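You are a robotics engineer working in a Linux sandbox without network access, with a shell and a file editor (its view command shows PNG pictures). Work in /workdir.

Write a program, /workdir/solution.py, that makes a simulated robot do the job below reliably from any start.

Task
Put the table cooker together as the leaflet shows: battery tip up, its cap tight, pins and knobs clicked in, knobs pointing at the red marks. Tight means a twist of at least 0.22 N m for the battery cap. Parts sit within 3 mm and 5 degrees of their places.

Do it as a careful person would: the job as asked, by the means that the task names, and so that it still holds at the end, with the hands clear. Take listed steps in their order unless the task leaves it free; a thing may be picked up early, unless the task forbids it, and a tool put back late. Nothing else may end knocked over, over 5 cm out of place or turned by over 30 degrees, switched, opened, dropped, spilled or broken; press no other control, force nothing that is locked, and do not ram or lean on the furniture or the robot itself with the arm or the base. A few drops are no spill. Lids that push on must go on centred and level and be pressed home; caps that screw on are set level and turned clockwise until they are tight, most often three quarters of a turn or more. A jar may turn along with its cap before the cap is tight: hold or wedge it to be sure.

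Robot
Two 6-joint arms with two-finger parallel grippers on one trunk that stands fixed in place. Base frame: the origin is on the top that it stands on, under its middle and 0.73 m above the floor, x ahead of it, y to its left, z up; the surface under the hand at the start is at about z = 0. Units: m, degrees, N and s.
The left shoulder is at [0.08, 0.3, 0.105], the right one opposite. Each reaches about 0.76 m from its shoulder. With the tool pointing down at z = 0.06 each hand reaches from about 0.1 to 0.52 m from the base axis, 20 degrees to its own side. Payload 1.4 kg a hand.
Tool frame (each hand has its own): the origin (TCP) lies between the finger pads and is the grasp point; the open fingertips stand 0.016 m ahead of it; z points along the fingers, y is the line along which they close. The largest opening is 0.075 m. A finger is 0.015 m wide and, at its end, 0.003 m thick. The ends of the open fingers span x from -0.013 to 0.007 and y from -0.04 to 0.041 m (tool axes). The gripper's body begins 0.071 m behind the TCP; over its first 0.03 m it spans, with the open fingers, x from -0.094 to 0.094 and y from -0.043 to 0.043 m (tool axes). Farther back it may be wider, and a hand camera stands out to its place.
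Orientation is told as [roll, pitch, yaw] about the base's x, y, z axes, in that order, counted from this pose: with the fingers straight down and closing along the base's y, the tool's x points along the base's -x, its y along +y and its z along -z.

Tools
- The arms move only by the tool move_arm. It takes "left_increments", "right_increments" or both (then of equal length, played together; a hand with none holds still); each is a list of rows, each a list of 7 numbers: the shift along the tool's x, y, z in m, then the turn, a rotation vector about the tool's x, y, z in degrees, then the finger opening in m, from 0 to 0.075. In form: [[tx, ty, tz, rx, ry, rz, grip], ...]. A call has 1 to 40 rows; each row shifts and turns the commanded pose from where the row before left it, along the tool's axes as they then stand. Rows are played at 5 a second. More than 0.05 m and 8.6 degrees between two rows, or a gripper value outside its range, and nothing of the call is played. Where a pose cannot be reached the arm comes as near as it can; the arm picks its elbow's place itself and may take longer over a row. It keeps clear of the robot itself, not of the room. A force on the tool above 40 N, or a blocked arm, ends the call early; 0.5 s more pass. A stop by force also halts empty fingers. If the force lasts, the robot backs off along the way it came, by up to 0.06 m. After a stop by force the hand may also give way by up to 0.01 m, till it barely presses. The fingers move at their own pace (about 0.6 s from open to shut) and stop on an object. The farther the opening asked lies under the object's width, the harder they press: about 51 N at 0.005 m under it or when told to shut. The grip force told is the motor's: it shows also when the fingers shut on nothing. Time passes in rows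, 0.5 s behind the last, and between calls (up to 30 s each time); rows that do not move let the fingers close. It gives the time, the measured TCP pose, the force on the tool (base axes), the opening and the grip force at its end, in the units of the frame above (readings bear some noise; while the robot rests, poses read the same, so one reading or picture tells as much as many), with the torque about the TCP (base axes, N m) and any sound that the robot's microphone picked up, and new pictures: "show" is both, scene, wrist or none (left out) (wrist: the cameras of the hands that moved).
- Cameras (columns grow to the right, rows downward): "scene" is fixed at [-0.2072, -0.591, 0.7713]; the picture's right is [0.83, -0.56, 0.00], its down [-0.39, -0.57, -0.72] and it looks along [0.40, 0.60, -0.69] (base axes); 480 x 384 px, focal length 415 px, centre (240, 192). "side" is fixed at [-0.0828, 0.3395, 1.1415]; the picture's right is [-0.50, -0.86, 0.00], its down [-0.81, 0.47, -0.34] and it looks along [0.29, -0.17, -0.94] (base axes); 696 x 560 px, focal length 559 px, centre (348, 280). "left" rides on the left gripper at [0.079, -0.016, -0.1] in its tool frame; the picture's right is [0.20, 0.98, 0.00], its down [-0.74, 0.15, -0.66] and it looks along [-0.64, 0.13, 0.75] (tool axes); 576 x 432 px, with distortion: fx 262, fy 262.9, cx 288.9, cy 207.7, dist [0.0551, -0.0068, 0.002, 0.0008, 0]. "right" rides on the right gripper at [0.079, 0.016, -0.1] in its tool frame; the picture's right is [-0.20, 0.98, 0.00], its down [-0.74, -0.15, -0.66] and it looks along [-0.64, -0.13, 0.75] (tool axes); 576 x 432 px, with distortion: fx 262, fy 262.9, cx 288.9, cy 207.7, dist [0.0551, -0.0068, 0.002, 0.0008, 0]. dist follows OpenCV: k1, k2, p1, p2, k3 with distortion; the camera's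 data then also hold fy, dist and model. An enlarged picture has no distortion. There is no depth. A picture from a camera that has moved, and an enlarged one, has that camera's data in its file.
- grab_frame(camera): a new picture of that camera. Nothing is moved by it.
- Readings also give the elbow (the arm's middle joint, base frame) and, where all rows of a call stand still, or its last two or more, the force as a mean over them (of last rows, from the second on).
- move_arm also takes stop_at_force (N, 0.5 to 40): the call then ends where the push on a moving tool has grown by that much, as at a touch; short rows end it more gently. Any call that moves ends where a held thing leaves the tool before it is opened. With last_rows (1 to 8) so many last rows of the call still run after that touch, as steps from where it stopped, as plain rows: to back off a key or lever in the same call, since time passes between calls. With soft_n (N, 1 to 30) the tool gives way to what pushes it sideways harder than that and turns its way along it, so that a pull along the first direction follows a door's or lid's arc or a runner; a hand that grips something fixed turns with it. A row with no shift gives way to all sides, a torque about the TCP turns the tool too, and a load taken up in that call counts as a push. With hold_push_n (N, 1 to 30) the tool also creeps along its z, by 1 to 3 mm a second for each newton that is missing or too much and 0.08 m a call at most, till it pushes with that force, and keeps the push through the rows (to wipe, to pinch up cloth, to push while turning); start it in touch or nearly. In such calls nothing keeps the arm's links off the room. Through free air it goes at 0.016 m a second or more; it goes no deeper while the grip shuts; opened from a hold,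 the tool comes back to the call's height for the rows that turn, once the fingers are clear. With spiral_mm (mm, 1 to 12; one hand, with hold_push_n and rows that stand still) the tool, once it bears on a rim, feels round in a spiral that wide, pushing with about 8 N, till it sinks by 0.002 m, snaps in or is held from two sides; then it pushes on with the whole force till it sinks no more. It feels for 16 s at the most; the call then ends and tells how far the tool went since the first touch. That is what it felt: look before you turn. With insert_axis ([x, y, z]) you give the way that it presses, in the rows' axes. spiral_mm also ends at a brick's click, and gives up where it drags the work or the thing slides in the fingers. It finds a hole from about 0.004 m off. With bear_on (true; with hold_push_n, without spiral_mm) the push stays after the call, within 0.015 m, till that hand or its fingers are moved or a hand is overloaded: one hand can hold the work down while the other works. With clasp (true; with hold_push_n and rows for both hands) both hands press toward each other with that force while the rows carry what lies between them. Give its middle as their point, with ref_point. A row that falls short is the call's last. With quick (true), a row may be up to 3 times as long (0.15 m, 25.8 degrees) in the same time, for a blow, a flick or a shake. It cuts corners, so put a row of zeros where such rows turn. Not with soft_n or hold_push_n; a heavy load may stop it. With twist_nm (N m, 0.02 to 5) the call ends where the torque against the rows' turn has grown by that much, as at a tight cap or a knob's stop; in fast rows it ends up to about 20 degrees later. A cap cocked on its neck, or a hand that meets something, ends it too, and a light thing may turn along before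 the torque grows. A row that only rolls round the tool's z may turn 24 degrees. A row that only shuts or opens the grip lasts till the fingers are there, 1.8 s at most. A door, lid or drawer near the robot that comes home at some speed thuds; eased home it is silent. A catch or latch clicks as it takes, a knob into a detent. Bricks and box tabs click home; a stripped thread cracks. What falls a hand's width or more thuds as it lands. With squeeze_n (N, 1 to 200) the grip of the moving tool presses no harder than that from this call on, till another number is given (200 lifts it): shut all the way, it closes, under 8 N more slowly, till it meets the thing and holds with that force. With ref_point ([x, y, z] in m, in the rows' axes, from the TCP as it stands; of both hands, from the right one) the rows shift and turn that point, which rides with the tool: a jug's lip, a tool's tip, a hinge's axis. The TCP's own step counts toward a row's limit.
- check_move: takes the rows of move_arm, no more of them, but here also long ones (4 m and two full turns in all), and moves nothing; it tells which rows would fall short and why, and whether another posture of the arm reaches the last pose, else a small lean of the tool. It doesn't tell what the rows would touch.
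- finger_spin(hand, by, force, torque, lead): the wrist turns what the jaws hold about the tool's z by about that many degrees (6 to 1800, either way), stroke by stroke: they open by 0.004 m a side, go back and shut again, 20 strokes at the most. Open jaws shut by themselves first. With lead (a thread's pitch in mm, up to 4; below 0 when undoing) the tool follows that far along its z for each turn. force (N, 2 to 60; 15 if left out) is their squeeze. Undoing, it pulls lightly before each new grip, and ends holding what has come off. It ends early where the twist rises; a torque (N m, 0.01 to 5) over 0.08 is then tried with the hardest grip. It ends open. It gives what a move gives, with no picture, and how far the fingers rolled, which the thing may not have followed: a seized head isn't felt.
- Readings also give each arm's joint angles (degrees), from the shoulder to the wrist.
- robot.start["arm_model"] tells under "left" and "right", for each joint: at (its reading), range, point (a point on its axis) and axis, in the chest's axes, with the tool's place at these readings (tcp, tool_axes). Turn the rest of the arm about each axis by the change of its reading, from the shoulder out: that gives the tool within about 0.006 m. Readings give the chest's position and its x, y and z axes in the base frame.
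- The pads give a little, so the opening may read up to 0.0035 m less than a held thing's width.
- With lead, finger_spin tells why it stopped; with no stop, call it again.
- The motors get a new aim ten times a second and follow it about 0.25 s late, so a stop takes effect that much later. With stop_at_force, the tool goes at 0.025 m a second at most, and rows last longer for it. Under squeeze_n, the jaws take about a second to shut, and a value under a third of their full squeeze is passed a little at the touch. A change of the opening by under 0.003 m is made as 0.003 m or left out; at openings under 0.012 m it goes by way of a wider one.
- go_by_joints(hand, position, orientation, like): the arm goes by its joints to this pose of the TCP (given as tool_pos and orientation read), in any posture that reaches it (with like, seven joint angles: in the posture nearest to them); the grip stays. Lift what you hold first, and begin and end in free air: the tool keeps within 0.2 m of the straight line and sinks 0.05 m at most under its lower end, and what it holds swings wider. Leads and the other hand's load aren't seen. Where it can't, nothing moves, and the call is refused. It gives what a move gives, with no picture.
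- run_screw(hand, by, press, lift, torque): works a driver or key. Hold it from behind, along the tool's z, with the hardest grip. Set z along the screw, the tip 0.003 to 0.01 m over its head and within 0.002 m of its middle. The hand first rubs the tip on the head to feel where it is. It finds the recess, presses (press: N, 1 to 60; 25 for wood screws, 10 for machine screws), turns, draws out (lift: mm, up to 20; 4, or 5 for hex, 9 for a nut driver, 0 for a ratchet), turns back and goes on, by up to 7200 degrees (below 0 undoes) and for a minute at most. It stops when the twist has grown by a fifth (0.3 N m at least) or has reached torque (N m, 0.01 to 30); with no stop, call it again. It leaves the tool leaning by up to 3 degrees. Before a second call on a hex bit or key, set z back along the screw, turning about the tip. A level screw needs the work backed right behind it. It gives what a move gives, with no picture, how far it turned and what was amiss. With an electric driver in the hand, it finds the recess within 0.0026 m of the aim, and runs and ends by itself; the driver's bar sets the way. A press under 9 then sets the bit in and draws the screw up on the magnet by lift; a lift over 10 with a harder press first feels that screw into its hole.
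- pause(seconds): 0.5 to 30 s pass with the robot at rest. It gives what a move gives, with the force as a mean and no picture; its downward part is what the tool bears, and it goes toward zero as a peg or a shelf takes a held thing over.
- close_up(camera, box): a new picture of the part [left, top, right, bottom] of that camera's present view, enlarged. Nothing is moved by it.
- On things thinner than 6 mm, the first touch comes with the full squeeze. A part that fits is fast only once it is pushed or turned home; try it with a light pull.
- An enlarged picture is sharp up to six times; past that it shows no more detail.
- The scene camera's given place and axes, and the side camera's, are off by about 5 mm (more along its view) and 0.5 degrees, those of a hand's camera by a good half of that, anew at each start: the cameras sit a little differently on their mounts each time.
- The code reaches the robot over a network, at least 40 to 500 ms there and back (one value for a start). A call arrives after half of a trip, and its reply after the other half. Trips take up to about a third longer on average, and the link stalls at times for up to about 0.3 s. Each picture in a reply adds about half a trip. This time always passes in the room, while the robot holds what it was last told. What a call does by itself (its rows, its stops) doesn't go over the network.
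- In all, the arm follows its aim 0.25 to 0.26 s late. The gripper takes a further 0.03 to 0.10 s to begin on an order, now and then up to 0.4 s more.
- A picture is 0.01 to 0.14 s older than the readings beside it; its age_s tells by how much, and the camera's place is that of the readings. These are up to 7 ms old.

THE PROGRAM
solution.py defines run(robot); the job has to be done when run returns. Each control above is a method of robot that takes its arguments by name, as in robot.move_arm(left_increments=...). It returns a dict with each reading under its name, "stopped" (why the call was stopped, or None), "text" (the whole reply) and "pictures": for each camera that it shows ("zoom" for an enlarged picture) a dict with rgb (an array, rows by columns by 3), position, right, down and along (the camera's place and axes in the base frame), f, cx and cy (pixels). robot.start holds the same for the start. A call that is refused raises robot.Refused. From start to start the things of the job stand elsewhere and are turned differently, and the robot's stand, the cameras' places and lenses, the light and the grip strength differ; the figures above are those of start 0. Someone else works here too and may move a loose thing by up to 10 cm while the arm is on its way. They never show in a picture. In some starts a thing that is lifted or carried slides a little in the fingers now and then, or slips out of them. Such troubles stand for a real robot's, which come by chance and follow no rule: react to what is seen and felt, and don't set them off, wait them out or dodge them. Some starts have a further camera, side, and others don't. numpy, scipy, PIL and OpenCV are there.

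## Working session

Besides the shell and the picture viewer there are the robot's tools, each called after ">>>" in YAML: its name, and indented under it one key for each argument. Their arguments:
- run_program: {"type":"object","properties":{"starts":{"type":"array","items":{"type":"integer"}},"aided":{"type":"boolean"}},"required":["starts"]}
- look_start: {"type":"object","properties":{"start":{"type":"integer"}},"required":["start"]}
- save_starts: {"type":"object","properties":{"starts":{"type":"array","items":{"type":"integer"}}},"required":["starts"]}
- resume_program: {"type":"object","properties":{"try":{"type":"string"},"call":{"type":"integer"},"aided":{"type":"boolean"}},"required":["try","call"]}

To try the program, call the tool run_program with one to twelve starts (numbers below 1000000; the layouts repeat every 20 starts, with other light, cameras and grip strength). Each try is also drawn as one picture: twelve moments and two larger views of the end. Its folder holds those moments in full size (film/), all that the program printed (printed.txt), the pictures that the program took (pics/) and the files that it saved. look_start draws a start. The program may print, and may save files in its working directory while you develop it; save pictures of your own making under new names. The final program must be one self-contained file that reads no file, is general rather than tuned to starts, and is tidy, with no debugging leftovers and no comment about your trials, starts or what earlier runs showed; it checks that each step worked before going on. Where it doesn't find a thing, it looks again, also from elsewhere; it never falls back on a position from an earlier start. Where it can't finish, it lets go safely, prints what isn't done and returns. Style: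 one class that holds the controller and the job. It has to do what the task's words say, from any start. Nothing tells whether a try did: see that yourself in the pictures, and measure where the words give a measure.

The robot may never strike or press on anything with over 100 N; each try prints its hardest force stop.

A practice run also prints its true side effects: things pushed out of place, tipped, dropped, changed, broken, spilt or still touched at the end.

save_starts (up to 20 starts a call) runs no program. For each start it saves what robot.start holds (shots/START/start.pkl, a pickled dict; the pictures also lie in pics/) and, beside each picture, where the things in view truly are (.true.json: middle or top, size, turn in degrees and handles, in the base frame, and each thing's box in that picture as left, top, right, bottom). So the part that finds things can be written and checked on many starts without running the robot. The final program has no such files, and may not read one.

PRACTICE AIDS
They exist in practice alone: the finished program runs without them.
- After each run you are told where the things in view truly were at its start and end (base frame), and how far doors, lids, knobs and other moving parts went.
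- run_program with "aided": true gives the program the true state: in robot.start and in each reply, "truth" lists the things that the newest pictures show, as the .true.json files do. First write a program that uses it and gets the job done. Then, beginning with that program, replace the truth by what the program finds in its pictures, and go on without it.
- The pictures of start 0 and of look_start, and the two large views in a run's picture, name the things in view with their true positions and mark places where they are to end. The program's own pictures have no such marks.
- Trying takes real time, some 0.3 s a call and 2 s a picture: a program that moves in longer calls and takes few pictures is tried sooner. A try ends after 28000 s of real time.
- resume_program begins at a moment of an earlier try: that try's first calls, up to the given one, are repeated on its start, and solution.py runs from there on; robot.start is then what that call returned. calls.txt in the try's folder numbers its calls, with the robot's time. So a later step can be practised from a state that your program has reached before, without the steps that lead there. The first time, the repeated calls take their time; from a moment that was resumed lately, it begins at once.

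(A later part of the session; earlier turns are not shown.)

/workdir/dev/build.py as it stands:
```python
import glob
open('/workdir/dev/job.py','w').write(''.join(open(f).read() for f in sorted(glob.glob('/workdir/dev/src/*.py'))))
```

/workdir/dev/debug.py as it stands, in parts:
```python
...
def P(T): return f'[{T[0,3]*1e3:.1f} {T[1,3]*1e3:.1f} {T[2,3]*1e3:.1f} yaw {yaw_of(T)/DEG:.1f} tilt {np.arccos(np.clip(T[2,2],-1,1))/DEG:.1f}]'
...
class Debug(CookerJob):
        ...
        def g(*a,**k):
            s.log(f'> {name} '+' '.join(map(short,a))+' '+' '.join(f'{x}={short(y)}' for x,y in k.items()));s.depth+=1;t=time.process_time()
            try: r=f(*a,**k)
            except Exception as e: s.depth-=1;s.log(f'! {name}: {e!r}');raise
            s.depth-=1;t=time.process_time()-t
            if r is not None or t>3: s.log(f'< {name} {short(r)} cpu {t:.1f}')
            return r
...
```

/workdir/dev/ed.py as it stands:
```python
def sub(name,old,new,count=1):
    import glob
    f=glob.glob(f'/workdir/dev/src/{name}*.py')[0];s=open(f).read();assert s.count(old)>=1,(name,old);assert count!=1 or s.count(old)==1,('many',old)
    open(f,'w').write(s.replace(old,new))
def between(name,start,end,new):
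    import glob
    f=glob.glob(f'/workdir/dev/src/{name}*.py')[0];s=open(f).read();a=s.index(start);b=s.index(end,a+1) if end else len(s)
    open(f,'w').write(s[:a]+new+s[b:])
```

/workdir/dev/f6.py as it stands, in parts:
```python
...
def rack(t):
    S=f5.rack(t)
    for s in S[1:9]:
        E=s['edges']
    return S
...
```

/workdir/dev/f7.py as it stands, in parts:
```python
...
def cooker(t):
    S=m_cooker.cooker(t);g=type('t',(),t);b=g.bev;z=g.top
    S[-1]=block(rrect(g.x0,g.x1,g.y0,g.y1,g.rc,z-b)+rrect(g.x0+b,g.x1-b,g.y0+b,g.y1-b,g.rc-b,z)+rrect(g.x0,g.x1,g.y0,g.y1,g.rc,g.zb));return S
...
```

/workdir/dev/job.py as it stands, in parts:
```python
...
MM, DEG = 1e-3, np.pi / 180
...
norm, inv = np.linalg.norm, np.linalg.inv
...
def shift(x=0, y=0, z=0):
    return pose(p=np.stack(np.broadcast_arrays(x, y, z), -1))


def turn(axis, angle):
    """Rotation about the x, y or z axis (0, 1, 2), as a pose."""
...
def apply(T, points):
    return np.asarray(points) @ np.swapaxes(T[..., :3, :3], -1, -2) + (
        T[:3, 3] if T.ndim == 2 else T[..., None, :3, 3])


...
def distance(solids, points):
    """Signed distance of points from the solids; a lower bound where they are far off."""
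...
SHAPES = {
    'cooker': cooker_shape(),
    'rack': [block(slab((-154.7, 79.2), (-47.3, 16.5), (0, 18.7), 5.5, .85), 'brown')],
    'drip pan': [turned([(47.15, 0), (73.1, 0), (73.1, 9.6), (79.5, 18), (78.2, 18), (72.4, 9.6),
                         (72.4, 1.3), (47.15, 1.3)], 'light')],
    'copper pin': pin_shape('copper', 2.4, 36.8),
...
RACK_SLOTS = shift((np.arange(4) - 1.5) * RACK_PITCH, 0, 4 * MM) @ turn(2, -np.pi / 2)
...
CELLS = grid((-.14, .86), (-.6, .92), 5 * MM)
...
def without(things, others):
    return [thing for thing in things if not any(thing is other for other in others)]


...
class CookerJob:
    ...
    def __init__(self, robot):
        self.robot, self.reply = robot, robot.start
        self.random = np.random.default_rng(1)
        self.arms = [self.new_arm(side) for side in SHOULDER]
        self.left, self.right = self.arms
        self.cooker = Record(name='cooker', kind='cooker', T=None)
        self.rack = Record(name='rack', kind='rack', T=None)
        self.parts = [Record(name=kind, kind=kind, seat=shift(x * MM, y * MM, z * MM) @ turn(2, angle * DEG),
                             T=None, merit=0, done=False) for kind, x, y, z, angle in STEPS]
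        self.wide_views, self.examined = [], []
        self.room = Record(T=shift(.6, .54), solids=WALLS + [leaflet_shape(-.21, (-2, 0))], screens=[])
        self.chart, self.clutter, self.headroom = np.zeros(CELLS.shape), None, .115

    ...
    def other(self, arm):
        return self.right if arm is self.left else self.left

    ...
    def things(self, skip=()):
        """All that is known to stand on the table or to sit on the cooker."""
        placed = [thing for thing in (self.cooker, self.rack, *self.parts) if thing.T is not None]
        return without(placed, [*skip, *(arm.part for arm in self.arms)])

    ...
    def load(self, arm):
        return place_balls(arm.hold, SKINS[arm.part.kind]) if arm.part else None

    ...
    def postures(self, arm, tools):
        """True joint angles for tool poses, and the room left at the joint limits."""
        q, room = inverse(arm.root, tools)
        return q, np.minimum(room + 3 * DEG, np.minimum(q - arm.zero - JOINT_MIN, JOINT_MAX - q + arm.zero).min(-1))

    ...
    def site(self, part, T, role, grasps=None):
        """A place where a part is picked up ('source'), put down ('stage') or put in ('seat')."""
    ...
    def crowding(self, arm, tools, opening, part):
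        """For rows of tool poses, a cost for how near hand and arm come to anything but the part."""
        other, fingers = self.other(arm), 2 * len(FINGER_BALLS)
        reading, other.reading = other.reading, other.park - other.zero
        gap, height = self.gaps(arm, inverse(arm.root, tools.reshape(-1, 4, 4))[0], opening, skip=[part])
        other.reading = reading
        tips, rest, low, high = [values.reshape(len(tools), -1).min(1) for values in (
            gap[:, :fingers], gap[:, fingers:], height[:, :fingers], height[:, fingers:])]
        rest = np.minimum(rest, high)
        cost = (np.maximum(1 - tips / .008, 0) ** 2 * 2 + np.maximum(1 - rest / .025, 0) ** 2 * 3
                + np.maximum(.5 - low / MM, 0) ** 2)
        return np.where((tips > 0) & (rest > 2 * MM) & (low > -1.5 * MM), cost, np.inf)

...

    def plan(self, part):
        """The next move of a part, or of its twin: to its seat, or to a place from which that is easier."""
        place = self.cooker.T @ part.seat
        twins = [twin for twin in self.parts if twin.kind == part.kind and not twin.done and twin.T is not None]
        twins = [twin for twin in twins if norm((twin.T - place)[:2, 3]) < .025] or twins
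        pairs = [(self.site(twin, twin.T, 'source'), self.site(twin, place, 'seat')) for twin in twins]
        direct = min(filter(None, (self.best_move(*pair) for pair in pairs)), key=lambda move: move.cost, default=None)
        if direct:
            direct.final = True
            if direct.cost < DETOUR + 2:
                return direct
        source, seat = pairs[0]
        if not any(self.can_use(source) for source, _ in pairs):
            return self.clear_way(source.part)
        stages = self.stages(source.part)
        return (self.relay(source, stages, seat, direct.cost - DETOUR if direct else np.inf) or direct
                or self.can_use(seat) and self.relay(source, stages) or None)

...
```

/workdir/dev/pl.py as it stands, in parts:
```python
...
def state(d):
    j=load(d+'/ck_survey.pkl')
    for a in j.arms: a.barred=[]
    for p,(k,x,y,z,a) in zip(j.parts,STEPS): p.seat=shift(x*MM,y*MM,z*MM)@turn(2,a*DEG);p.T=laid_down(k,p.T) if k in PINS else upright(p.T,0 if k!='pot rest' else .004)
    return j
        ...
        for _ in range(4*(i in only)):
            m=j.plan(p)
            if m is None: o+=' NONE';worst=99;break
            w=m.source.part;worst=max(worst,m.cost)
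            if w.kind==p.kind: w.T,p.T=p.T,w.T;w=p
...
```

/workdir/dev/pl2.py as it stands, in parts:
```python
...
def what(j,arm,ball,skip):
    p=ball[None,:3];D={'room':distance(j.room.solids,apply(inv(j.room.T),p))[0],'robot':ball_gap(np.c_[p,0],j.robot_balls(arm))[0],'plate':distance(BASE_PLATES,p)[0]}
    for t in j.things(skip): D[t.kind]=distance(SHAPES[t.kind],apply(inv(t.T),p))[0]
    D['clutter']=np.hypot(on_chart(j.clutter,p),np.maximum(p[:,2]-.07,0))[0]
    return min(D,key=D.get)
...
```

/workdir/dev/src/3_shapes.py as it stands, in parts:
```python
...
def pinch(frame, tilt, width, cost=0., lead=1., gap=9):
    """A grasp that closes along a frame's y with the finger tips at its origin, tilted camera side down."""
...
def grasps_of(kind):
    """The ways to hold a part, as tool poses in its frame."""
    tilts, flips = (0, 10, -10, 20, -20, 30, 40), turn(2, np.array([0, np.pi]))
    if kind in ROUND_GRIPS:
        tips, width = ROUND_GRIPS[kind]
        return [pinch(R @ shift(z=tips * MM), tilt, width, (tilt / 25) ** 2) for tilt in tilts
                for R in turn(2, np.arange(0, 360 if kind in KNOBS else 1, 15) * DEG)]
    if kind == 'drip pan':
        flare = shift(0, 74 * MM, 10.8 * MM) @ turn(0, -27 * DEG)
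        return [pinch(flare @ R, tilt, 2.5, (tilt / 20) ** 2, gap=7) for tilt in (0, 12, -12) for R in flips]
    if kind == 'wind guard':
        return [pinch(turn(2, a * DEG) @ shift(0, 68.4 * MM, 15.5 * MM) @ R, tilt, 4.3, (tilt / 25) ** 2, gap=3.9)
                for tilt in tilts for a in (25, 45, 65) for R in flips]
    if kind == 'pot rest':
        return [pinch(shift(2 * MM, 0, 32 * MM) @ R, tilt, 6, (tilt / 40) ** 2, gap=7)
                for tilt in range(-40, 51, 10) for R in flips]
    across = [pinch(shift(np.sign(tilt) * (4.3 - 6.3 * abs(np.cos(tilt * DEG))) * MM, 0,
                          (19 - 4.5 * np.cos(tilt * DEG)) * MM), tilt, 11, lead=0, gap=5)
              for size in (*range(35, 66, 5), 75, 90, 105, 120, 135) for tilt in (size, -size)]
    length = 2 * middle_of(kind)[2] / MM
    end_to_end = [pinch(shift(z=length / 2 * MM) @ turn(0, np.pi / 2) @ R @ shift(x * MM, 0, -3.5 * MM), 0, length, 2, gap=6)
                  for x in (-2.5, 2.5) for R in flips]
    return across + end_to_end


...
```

View /tmp/a.png

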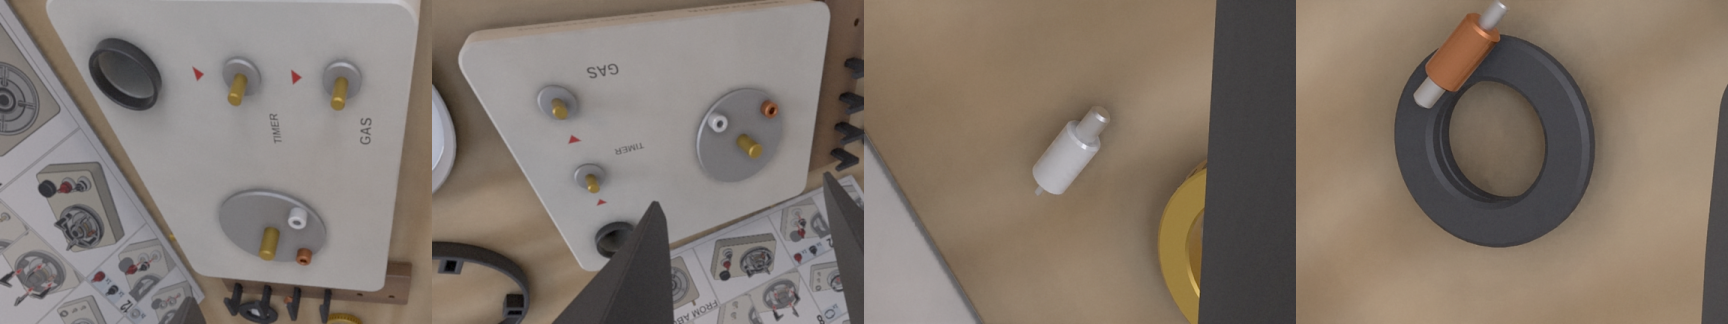

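```bash
cd /workdir/dev; python - <<'EOF'
from ed import *
between('9a',"            free = [T for T in (*(self.rack.T","        spots, radius","""            guard = any(other.kind == 'wind guard' and other.done for other in self.parts)
            slots = [self.cooker.T @ other.seat for other in without(self.parts, [part]) if other.kind == part.kind]
            return [self.site(part, T, 'seat', grasps) for T in [*(self.rack.T @ RACK_SLOTS), *slots * guard]
                    if all(norm((T - thing.T)[:3, 3]) > .015 for thing in self.things())]
""")
EOF
python build.py; (python pl.py '01[36]' 'range(19)' 2.5 > /tmp/p1.txt 2>&1 & python pl.py 017 'range(19)' 2.5 > /tmp/p2.txt 2>&1; wait); cat /tmp/p1.txt /tmp/p2.txt
```

```text
20 1: NONE | 2: l>stage c2.5 t120 l c4.3 t-45 (8s)
21 1: l>stage c0.0 t-90 l c4.7 t-45 (4s) | 2: l>stage c0.0 t-105 l c4.2 t-45 (5s) | 4: l c3.1 t-20 | 5: l c3.6 t30 | 12: l c3.0 t0 | 13: r c3.2 t30 | 17: r c4.0 t10
22 1: l>stage c2.4 E l c4.0 t-45 | 2: l c4.6 t-45 | 8: l c2.7 t-20 | 13: l c3.8 t30
24 1: l>stage c0.1 t-75 l c4.0 t-45 | 2: NONE | 6: l c2.6 t-20 | 12: NONE | 13: l c6.1 t40 | 17: NONE
26 1: l>stage c0.3 t-75 l c4.0 t-45 | 2: l>stage c2.2 E l c4.6 t-45 (9s) | 6: NONE | 7: r>stage c4.0 t30 l c0.8 t10 | 8: l c4.2 t-20 | 9: l>top c3.4 t-10 l c2.1 t20 | 12: l>stage c1.0 t0 l c3.4 t-10
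29 1: NONE | 2: r>stage c1.6 t90 r c3.8 t-45 | 6: l c3.5 t20 | 8: r c4.2 t20
41 1: l>stage c0.0 t-90 l c4.3 t-45 | 2: l>stage c0.0 t-105 l c4.0 t-45 | 4: l c2.7 t-20 | 5: l c3.3 t30 | 12: l c2.5 t0 | 13: r c3.3 t30 | 17: r c3.5 t10
43 1: l c3.8 t-45 | 2: l>stage c3.2 t120 r c3.8 t-45 (5s) | 3: l c3.8 t-20 | 5: r c3.4 t30 | 8: r c3.0 t20
47 1: l>stage c0.0 t90 l c3.9 t-45 | 2: l>stage c0.3 t75 l c4.0 t-45 (5s) | 8: r c4.7 t30 | 13: r c3.0 t20
50 1: l>stage c0.0 t90 l c4.1 t-45 | 2: l c4.1 t-45 | 5: r c6.9 t40 | 6: l c3.2 t20 | 8: r c4.7 t30 | 13: r c3.3 t30 | 16: r c4.5 t30
45 1: l>stage c0.0 t-90 l c4.7 t-45 (13s) | 8: r c4.7 t30 | 13: r c3.3 t30 | 16: r c4.4 t-20
48 1: clear ring cover l>stage c0.2 t10 l>stage c0.2 t-75 l c4.0 t-45 | 2: l>stage c1.6 t-120 l c4.6 t-45 (10s) | 5: r c4.0 t30 | 7: r c4.5 t30 | 8: r c4.8 t30 | 13: r c2.7 t20
51 1: l>stage c3.1 t120 r c4.2 t-45 | 2: l>stage c2.1 E l c4.1 t-45 | 4: l c4.8 t30 | 5: r c4.3 t30 | 7: r c5.0 t30 | 8: r c4.9 t30
52 1: l>stage c0.1 t75 l c3.8 t-45 | 2: l>stage c0.5 t-90 r c3.9 t-45 (5s) | 3: l c5.9 t30 | 7: r c3.6 t30 | 8: r c2.9 t20 | 13: r c3.3 t30
53 1: l>stage c0.7 t-65 l c4.0 t-45 | 2: l>stage c0.1 t105 l c5.0 t-45 (5s) | 6: l c6.9 t40 | 12: l c2.7 t-10 | 18: l c2.9 t-10
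54 1: l>stage c0.3 t-75 l c4.0 t-45 (9s) | 2: l>stage c0.1 t-90 l c4.0 t-45 (12s) | 5: r c3.5 t30 | 7: r c3.6 t30 | 8: r c2.9 t20
```

```bash
cd /workdir/dev; python pl2.py 20:1 24:2 29:1 24:12:seat 24:17 24:17:seat 26:6 2>&1 | cut -c1-140; python - <<'EOF'
from pl import *
for s in (24,26):
    j=state(glob.glob(f'/workdir/runs/013*start{s}')[0]);print(s,[(p.kind[:6],(p.T[:2,3]*1e3).round().astype(int).tolist()) for p in j.parts],P(j.rack.T))
EOF
```

```text
20 corner [627.0 620.0 0.0 yaw 0.0 tilt 0.0] cooker [255.0 211.3 0.0 yaw 3.6 tilt 0.0]
   copper pin source [479. 607.   5.] axis [-0.99 -0.1   0.  ]
      l g13 t-65 tilt32 lean20 c0.5 tip1.5 body0#28 room h-2.4/48
      l g11 t-60 tilt36 lean20 c0.7 tip1.4 body0#28 room h-2.4/38
      l g9 t-55 tilt40 lean20 c1.0 tip1.4 body-0#28 room h-2.3/27
      l g7 t-50 tilt48 lean30 c1.6 tip1.8 body11#11 room h-4.0/10
      l g9 t-55 tilt45 lean30 c1.3 tip1.9 body15#28 room h-4.0/21
24 corner [731.4 766.8 0.0 yaw -0.2 tilt 0.0] cooker [365.2 359.9 0.0 yaw -2.6 tilt 0.0]
   white pin source [482. 630.   5.] axis [-0.8 -0.6  0. ]
      l g13 t-65 tilt25 lean0 c0.3 tip31.8 body-2#13 rack h1.5/58
      l g13 t-65 tilt27 lean10 c0.3 tip21.1 body-3#11 rack h-0.5/54
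      l g13 t-65 tilt27 lean-10 c0.3 tip37.5 body-4#12 rack h-0.5/54
      l g13 t-65 tilt32 lean-20 c0.3 tip37.8 body-4#12 rack h-2.4/48
      l g13 t-65 tilt32 lean20 c0.5 tip12.7 body-10#11 rack h-2.4/48
29 corner [731.5 567.8 0.0 yaw -0.2 tilt 0.0] cooker [306.6 178.2 0.0 yaw -1.8 tilt 0.0]
   copper pin source [445. 496.   5.] axis [-0.73  0.69  0.  ]
      l g19 t-105 tilt18 lean10 c0.0 tip11.2 body2#14 pot rest h-0.9/48
      l g18 t105 tilt25 lean-20 c1.5 tip22.2 body11#14 room h-2.6/61
      l g18 t105 tilt33 lean-30 c1.8 tip16.7 body0#13 pot rest h-4.2/50
      l g17 t-90 tilt20 lean20 c0.0 tip18.0 body-1#13 room h-2.8/61
      l g26 E tilt30 lean0 c1.4 tip8.4 body-1#11 rack h0.9/46
24 corner [731.4 766.8 0.0 yaw -0.2 tilt 0.0] cooker [365.2 359.9 0.0 yaw -2.6 tilt 0.0]
   pot rest seat [324. 405.  64.] axis [0. 0. 1.]
      l g18 t50 tilt50 lean0 c6.8 tip16.8 body37#52 copper pin h96.4/92
      l g1 t-40 tilt40 lean0 c0.8 tip15.6 body38#52 copper pin h95.8/101
      l g16 t40 tilt40 lean0 c3.8 tip15.2 body37#52 copper pin h96.4/117
      l g3 t-30 tilt30 lean0 c0.4 tip14.3 body37#52 copper pin h95.9/121
      l g5 t-20 tilt20 lean0 c0.4 tip14.2 body36#52 copper pin h95.9/140
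24 corner [731.4 766.8 0.0 yaw -0.2 tilt 0.0] cooker [365.2 359.9 0.0 yaw -2.6 tilt 0.0]
   black knob source [288. 535.   0.] axis [0. 0. 1.]
      l g44 t10 tilt10 lean0 c0.1 tip-10.5 body48#18 rack h2.5/78
      l g45 t10 tilt10 lean0 c0.1 tip-10.5 body39#11 rack h2.5/78
      l g164 t40 tilt40 lean0 c2.5 tip-10.6 body18#18 rack h2.9/24
      l g165 t40 tilt40 lean0 c2.5 tip-10.6 body12#18 rack h2.9/24
      l g119 t-20 tilt20 lean0 c2.0 tip-10.8 body30#52 rack h2.4/47
24 corner [731.4 766.8 0.0 yaw -0.2 tilt 0.0] cooker [365.2 359.9 0.0 yaw -2.6 tilt 0.0]
   black knob seat [297. 226.  64.] axis [0. 0. 1.]
      r g151 t40 tilt40 lean0 c6.3 tip3.5 body42#50 collar h67.4/88
      l g166 t40 tilt40 lean0 c5.7 tip3.5 body41#52 collar h67.4/88
      l g167 t40 tilt40 lean0 c5.7 tip3.5 body37#52 collar h67.4/88
      l g144 t40 tilt40 lean0 c5.7 tip3.5 body41#52 collar h67.4/88
      r g149 t40 tilt40 lean0 c5.5 tip3.5 body39#51 collar h67.4/88
26 corner [756.0 754.5 0.0 yaw -1.5 tilt 0.0] cooker [319.3 358.9 0.0 yaw -4.6 tilt 0.0]
   ring cover source [562. 685.   0.] axis [0. 0. 1.]
24 [('drip p', [294, 75]), ('copper', [426, 622]), ('white ', [482, 630]), ('burner', [187, 552]), ('flame ', [216, 695]), ('crown', [170, 63]), ('ring c', [406, 693]), ('crown ', [326, -157]), ('wind g', [480, 71]), ('pot re', [360, 551]), ('pot re', [397, 545]), ('pot re', [435, 540]), ('pot re', [472, 534]), ('batter', [430, -121]), ('cap', [355, -78]), ('collar', [122, -80]), ('collar', [585, -114]), ('black ', [288, 535]), ('red kn', [292, -82])] [415.9 542.6 0.0 yaw -8.7 tilt 0.0]
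26 [('drip p', [289, 64]), ('copper', [336, 642]), ('white ', [470, 289]), ('burner', [435, 623]), ('flame ', [216, 638]), ('crown', [505, -104]), ('ring c', [562, 685]), ('crown ', [621, -176]), ('wind g', [574, 26]), ('pot re', [270, 525]), ('pot re', [308, 524]), ('pot re', [346, 524]), ('pot re', [384, 523]), ('batter', [446, -167]), ('cap', [423, 20]), ('collar', [234, -136]), ('collar', [100, 12]), ('black ', [123, -152]), ('red kn', [334, -87])] [327.0 524.2 0.0 yaw -0.7 tilt 0.0]
```

```bash
cd /workdir/dev; python - <<'EOF'
import json,glob,numpy as np
out=[]
for s in range(20):
    seen={}
    for f in glob.glob(f'/workdir/shots/{s}/pics/*.true.json'):
        d=json.load(open(f))
        for t in (d if isinstance(d,list) else d.get('things',d)): seen[t['name'],round(t['centre'][0],2),round(t['centre'][1],2)]=t['centre']
    for (n,_,_),c in seen.items():
        r=min(np.hypot(c[0]-.06,c[1]-y) for y in(.3,-.3))
        if r>.55 or (r>.46 and 'rest' in n) or r<.15: out.append((round(r,3),s,n[:12],c[:2]))
print(*sorted(out),sep='\n')
from pl import *
j=state(glob.glob('/workdir/runs/013*start24')[0]);p=j.parts[12]
for rise in (0,.02,.04):
    U=shift(z=rise)@p.T@np.array([g.T for g in GRASPS['pot rest']]);print(rise,(j.postures(j.left,U)[1]/DEG).round())
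EOF
```

```text
(np.float64(0.091), 5, 'knob collar', [0.151, -0.294])
(np.float64(0.103), 18, 'knob collar', [0.163, -0.294])
(np.float64(0.104), 3, 'crown cover', [0.161, -0.277])
(np.float64(0.105), 15, 'knob collar', [0.159, -0.264])
(np.float64(0.112), 0, 'inner flame ', [0.168, -0.331])
(np.float64(0.118), 9, 'crown cover', [0.115, -0.404])
(np.float64(0.125), 9, 'burner head', [0.175, 0.35])
(np.float64(0.13), 17, 'burner head', [0.113, 0.419])
(np.float64(0.131), 12, 'inner flame ', [0.151, -0.206])
(np.float64(0.134), 14, 'knob collar', [0.193, -0.288])
(np.float64(0.136), 3, 'flame ring c', [0.181, 0.362])
(np.float64(0.136), 9, 'inner flame ', [0.083, -0.166])
(np.float64(0.136), 11, 'knob collar', [0.115, -0.176])
(np.float64(0.147), 0, 'crown cover', [-0.067, -0.226])
(np.float64(0.147), 2, 'inner flame ', [0.178, -0.212])
(np.float64(0.463), 17, 'pot rest', [0.458, 0.536])
(np.float64(0.464), 4, 'pot rest', [0.468, 0.522])
(np.float64(0.479), 13, 'pot rest', [0.457, 0.568])
(np.float64(0.553), 2, 'wind guard', [0.559, 0.062])
(np.float64(0.557), 4, 'knob collar', [0.583, -0.109])
(np.float64(0.56), 17, 'wind guard', [0.56, 0.047])
(np.float64(0.562), 10, 'knob collar', [0.62, -0.258])
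(np.float64(0.563), 19, 'wind guard', [0.592, -0.116])
(np.float64(0.569), 5, 'crown cover', [0.627, -0.256])
(np.float64(0.571), 6, 'wind guard', [0.568, 0.04])
(np.float64(0.572), 6, 'crown cover', [0.615, -0.162])
(np.float64(0.583), 17, 'flame ring c', [0.485, 0.699])
(np.float64(0.592), 10, 'inner flame ', [0.641, -0.186])
(np.float64(0.604), 13, 'flame ring c', [0.521, 0.691])
(np.float64(0.624), 6, 'flame ring c', [0.544, 0.694])
(np.float64(0.653), 16, 'inner flame ', [0.655, 0.03])
0 [  1. -32.   0. -26.  -1. -21.  -3. -15.  -6. -14. -10.  11. -24.  24. -30.  35. -37.  45. -44.  44.]
0.02 [  1. -34.   0. -28.  -1. -22.  -3. -17.  -6. -14. -10.   5. -26.  19. -32.  30. -39.  41. -46.  44.]
0.04 [  1. -36.   0. -30.  -1. -24.  -3. -19.  -6. -14. -15.  -2. -28.  14. -34.  26. -40.  37. -48.  44.]
```

```bash
cd /workdir/dev; python - <<'EOF'
from ed import *
sub('3',"(0, 10, -10, 20, -20, 30, 40), turn","(0, 10, -10, 20, -20, 30, -30, 38, 44, 50), turn")
between('3',"    across = [pinch","    length = 2","""    across = [pinch(shift(np.sign(tilt) * (depth - 6.3 * abs(np.cos(tilt * DEG))) * MM, 0,
                          (19 - 4.5 * np.cos(tilt * DEG)) * MM), tilt, 11, cost, lead=0, gap=gap)
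              for depth, gap, cost, sizes in ((4.3, 5, 0, (35, 40, 45, 50, 60, 70, 80, 90, 100, 110, 120, 135)),
                                              (2.5, 3.5, 6, (55, 70, 90, 110)))
              for size in sizes for tilt in (size, -size)]
""")
sub('3',"""    end_to_end = [pinch(shift(z=length / 2 * MM) @ turn(0, np.pi / 2) @ R @ shift(x * MM, 0, -3.5 * MM), 0, length, 2, gap=6)
                  for x in (-2.5, 2.5) for R in flips]
    return across + end_to_end
""","""    ends = shift(z=length / 2 * MM) @ turn(0, np.pi / 2) @ flips
    return across + [pinch(T @ shift(x * MM, 0, -3.5 * MM), 0, length, 2, gap=6) for x in (-2.5, 2.5) for T in ends]
""")
sub('9a',"np.where((tips > 0) & (rest > 2 * MM) & (low > -1.5 * MM), cost, np.inf)","np.where(np.minimum.reduce([tips, rest - 2 * MM, low + 1.5 * MM]) > -self.daring, cost, np.inf)")
sub('9a','''    def plan(self, part):
        """The next move of a part, or of its twin: to its seat, or to a place from which that is easier."""
''','''    def plan(self, part):
        """The next move toward a part's seat; only if there is no other, one that may graze something."""
        for self.daring in np.array([0, 2.5, 5]) * MM:
            move = self.next_move(part)
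            if move:
                return move
        raise RuntimeError(f'the hands cannot get at the {part.name}')

    def next_move(self, part):
        """A move of a part, or of its twin: to its seat, or to a place from which that is easier."""
''')
sub('6',"self.chart, self.clutter, self.headroom = np.zeros(CELLS.shape), None, .115","self.chart, self.clutter, self.headroom, self.daring = np.zeros(CELLS.shape), None, .115, 0")
s=open('pl.py').read()
s=s.replace("            m=j.plan(p)\n            if m is None: o+=' NONE';worst=99;break\n","            try: m=j.plan(p)\n            except RuntimeError: o+=' NONE';worst=99;break\n            if j.daring: o+=f' DARE{j.daring*1e3}';worst=99\n").replace("    for a in j.arms: a.barred=[]","    j.daring=0\n    for a in j.arms: a.barred=[]")
open('pl.py','w').write(s)
s=open('pl2.py').read().replace("D[t.kind]=distance(SHAPES[t.kind],apply(inv(t.T),p))[0]","D[t.kind]=min(D.get(t.kind,9),distance(SHAPES[t.kind],apply(inv(t.T),p))[0])");open('pl2.py','w').write(s)
EOF
python build.py; python pl2.py 24:12 | cut -c1-140; (python pl.py '013*2[04]' '[1,2,9,10,11,12]' 2.5 > /tmp/p1.txt 2>&1 & python pl.py '013*2[69]' '[1,2,6,7,9,10,11,12]' 2.5 > /tmp/p2.txt 2>&1; wait); cat /tmp/p1.txt /tmp/p2.txt
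```

```text
24 corner [731.4 766.8 0.0 yaw -0.2 tilt 0.0] cooker [365.2 359.9 0.0 yaw -2.6 tilt 0.0]
   pot rest source [472. 534.   4.] axis [0. 0. 1.]
      l g13 t20 tilt20 lean0 c0.2 tip17.5 body1#13 pot rest h36.2/103
      l g15 t30 tilt30 lean0 c0.6 tip17.6 body-3#13 pot rest h36.3/81
      l g17 t40 tilt40 lean0 c1.3 tip17.7 body-17#13 drip pan h36.4/57
      l g19 t50 tilt50 lean0 c2.5 tip17.7 body-24#11 cooker h36.4/32
20 1: DARE2.5 l>stage c10.4 t-70 l c4.5 t-45 | 2: l>stage c2.3 t120 l c3.9 t-45 (14s)
24 1: l>stage c0.3 t-70 l c4.1 t-45 | 2: l>stage c1.6 t-70 l c5.0 t-45 (15s) | 12: DARE2.5 l>stage c3.3 t20 l c1.8 t0
26 1: l>stage c0.0 t-80 l c4.0 t-45 | 2: l>stage c0.6 t100 l c4.6 t-45 (5s) | 6: l c14.5 t50 | 7: r>stage c3.9 t38 l c0.8 t10 | 9: l>top c3.4 t-10 l c2.1 t20 | 12: l>stage c1.0 t0 l c3.4 t-10
29 1: l>stage c6.1 t110 l c4.5 t-45 (16s) | 2: r>stage c1.3 t100 l c4.0 t-45 | 6: l c3.5 t20 | 7: r c4.0 t-30
```

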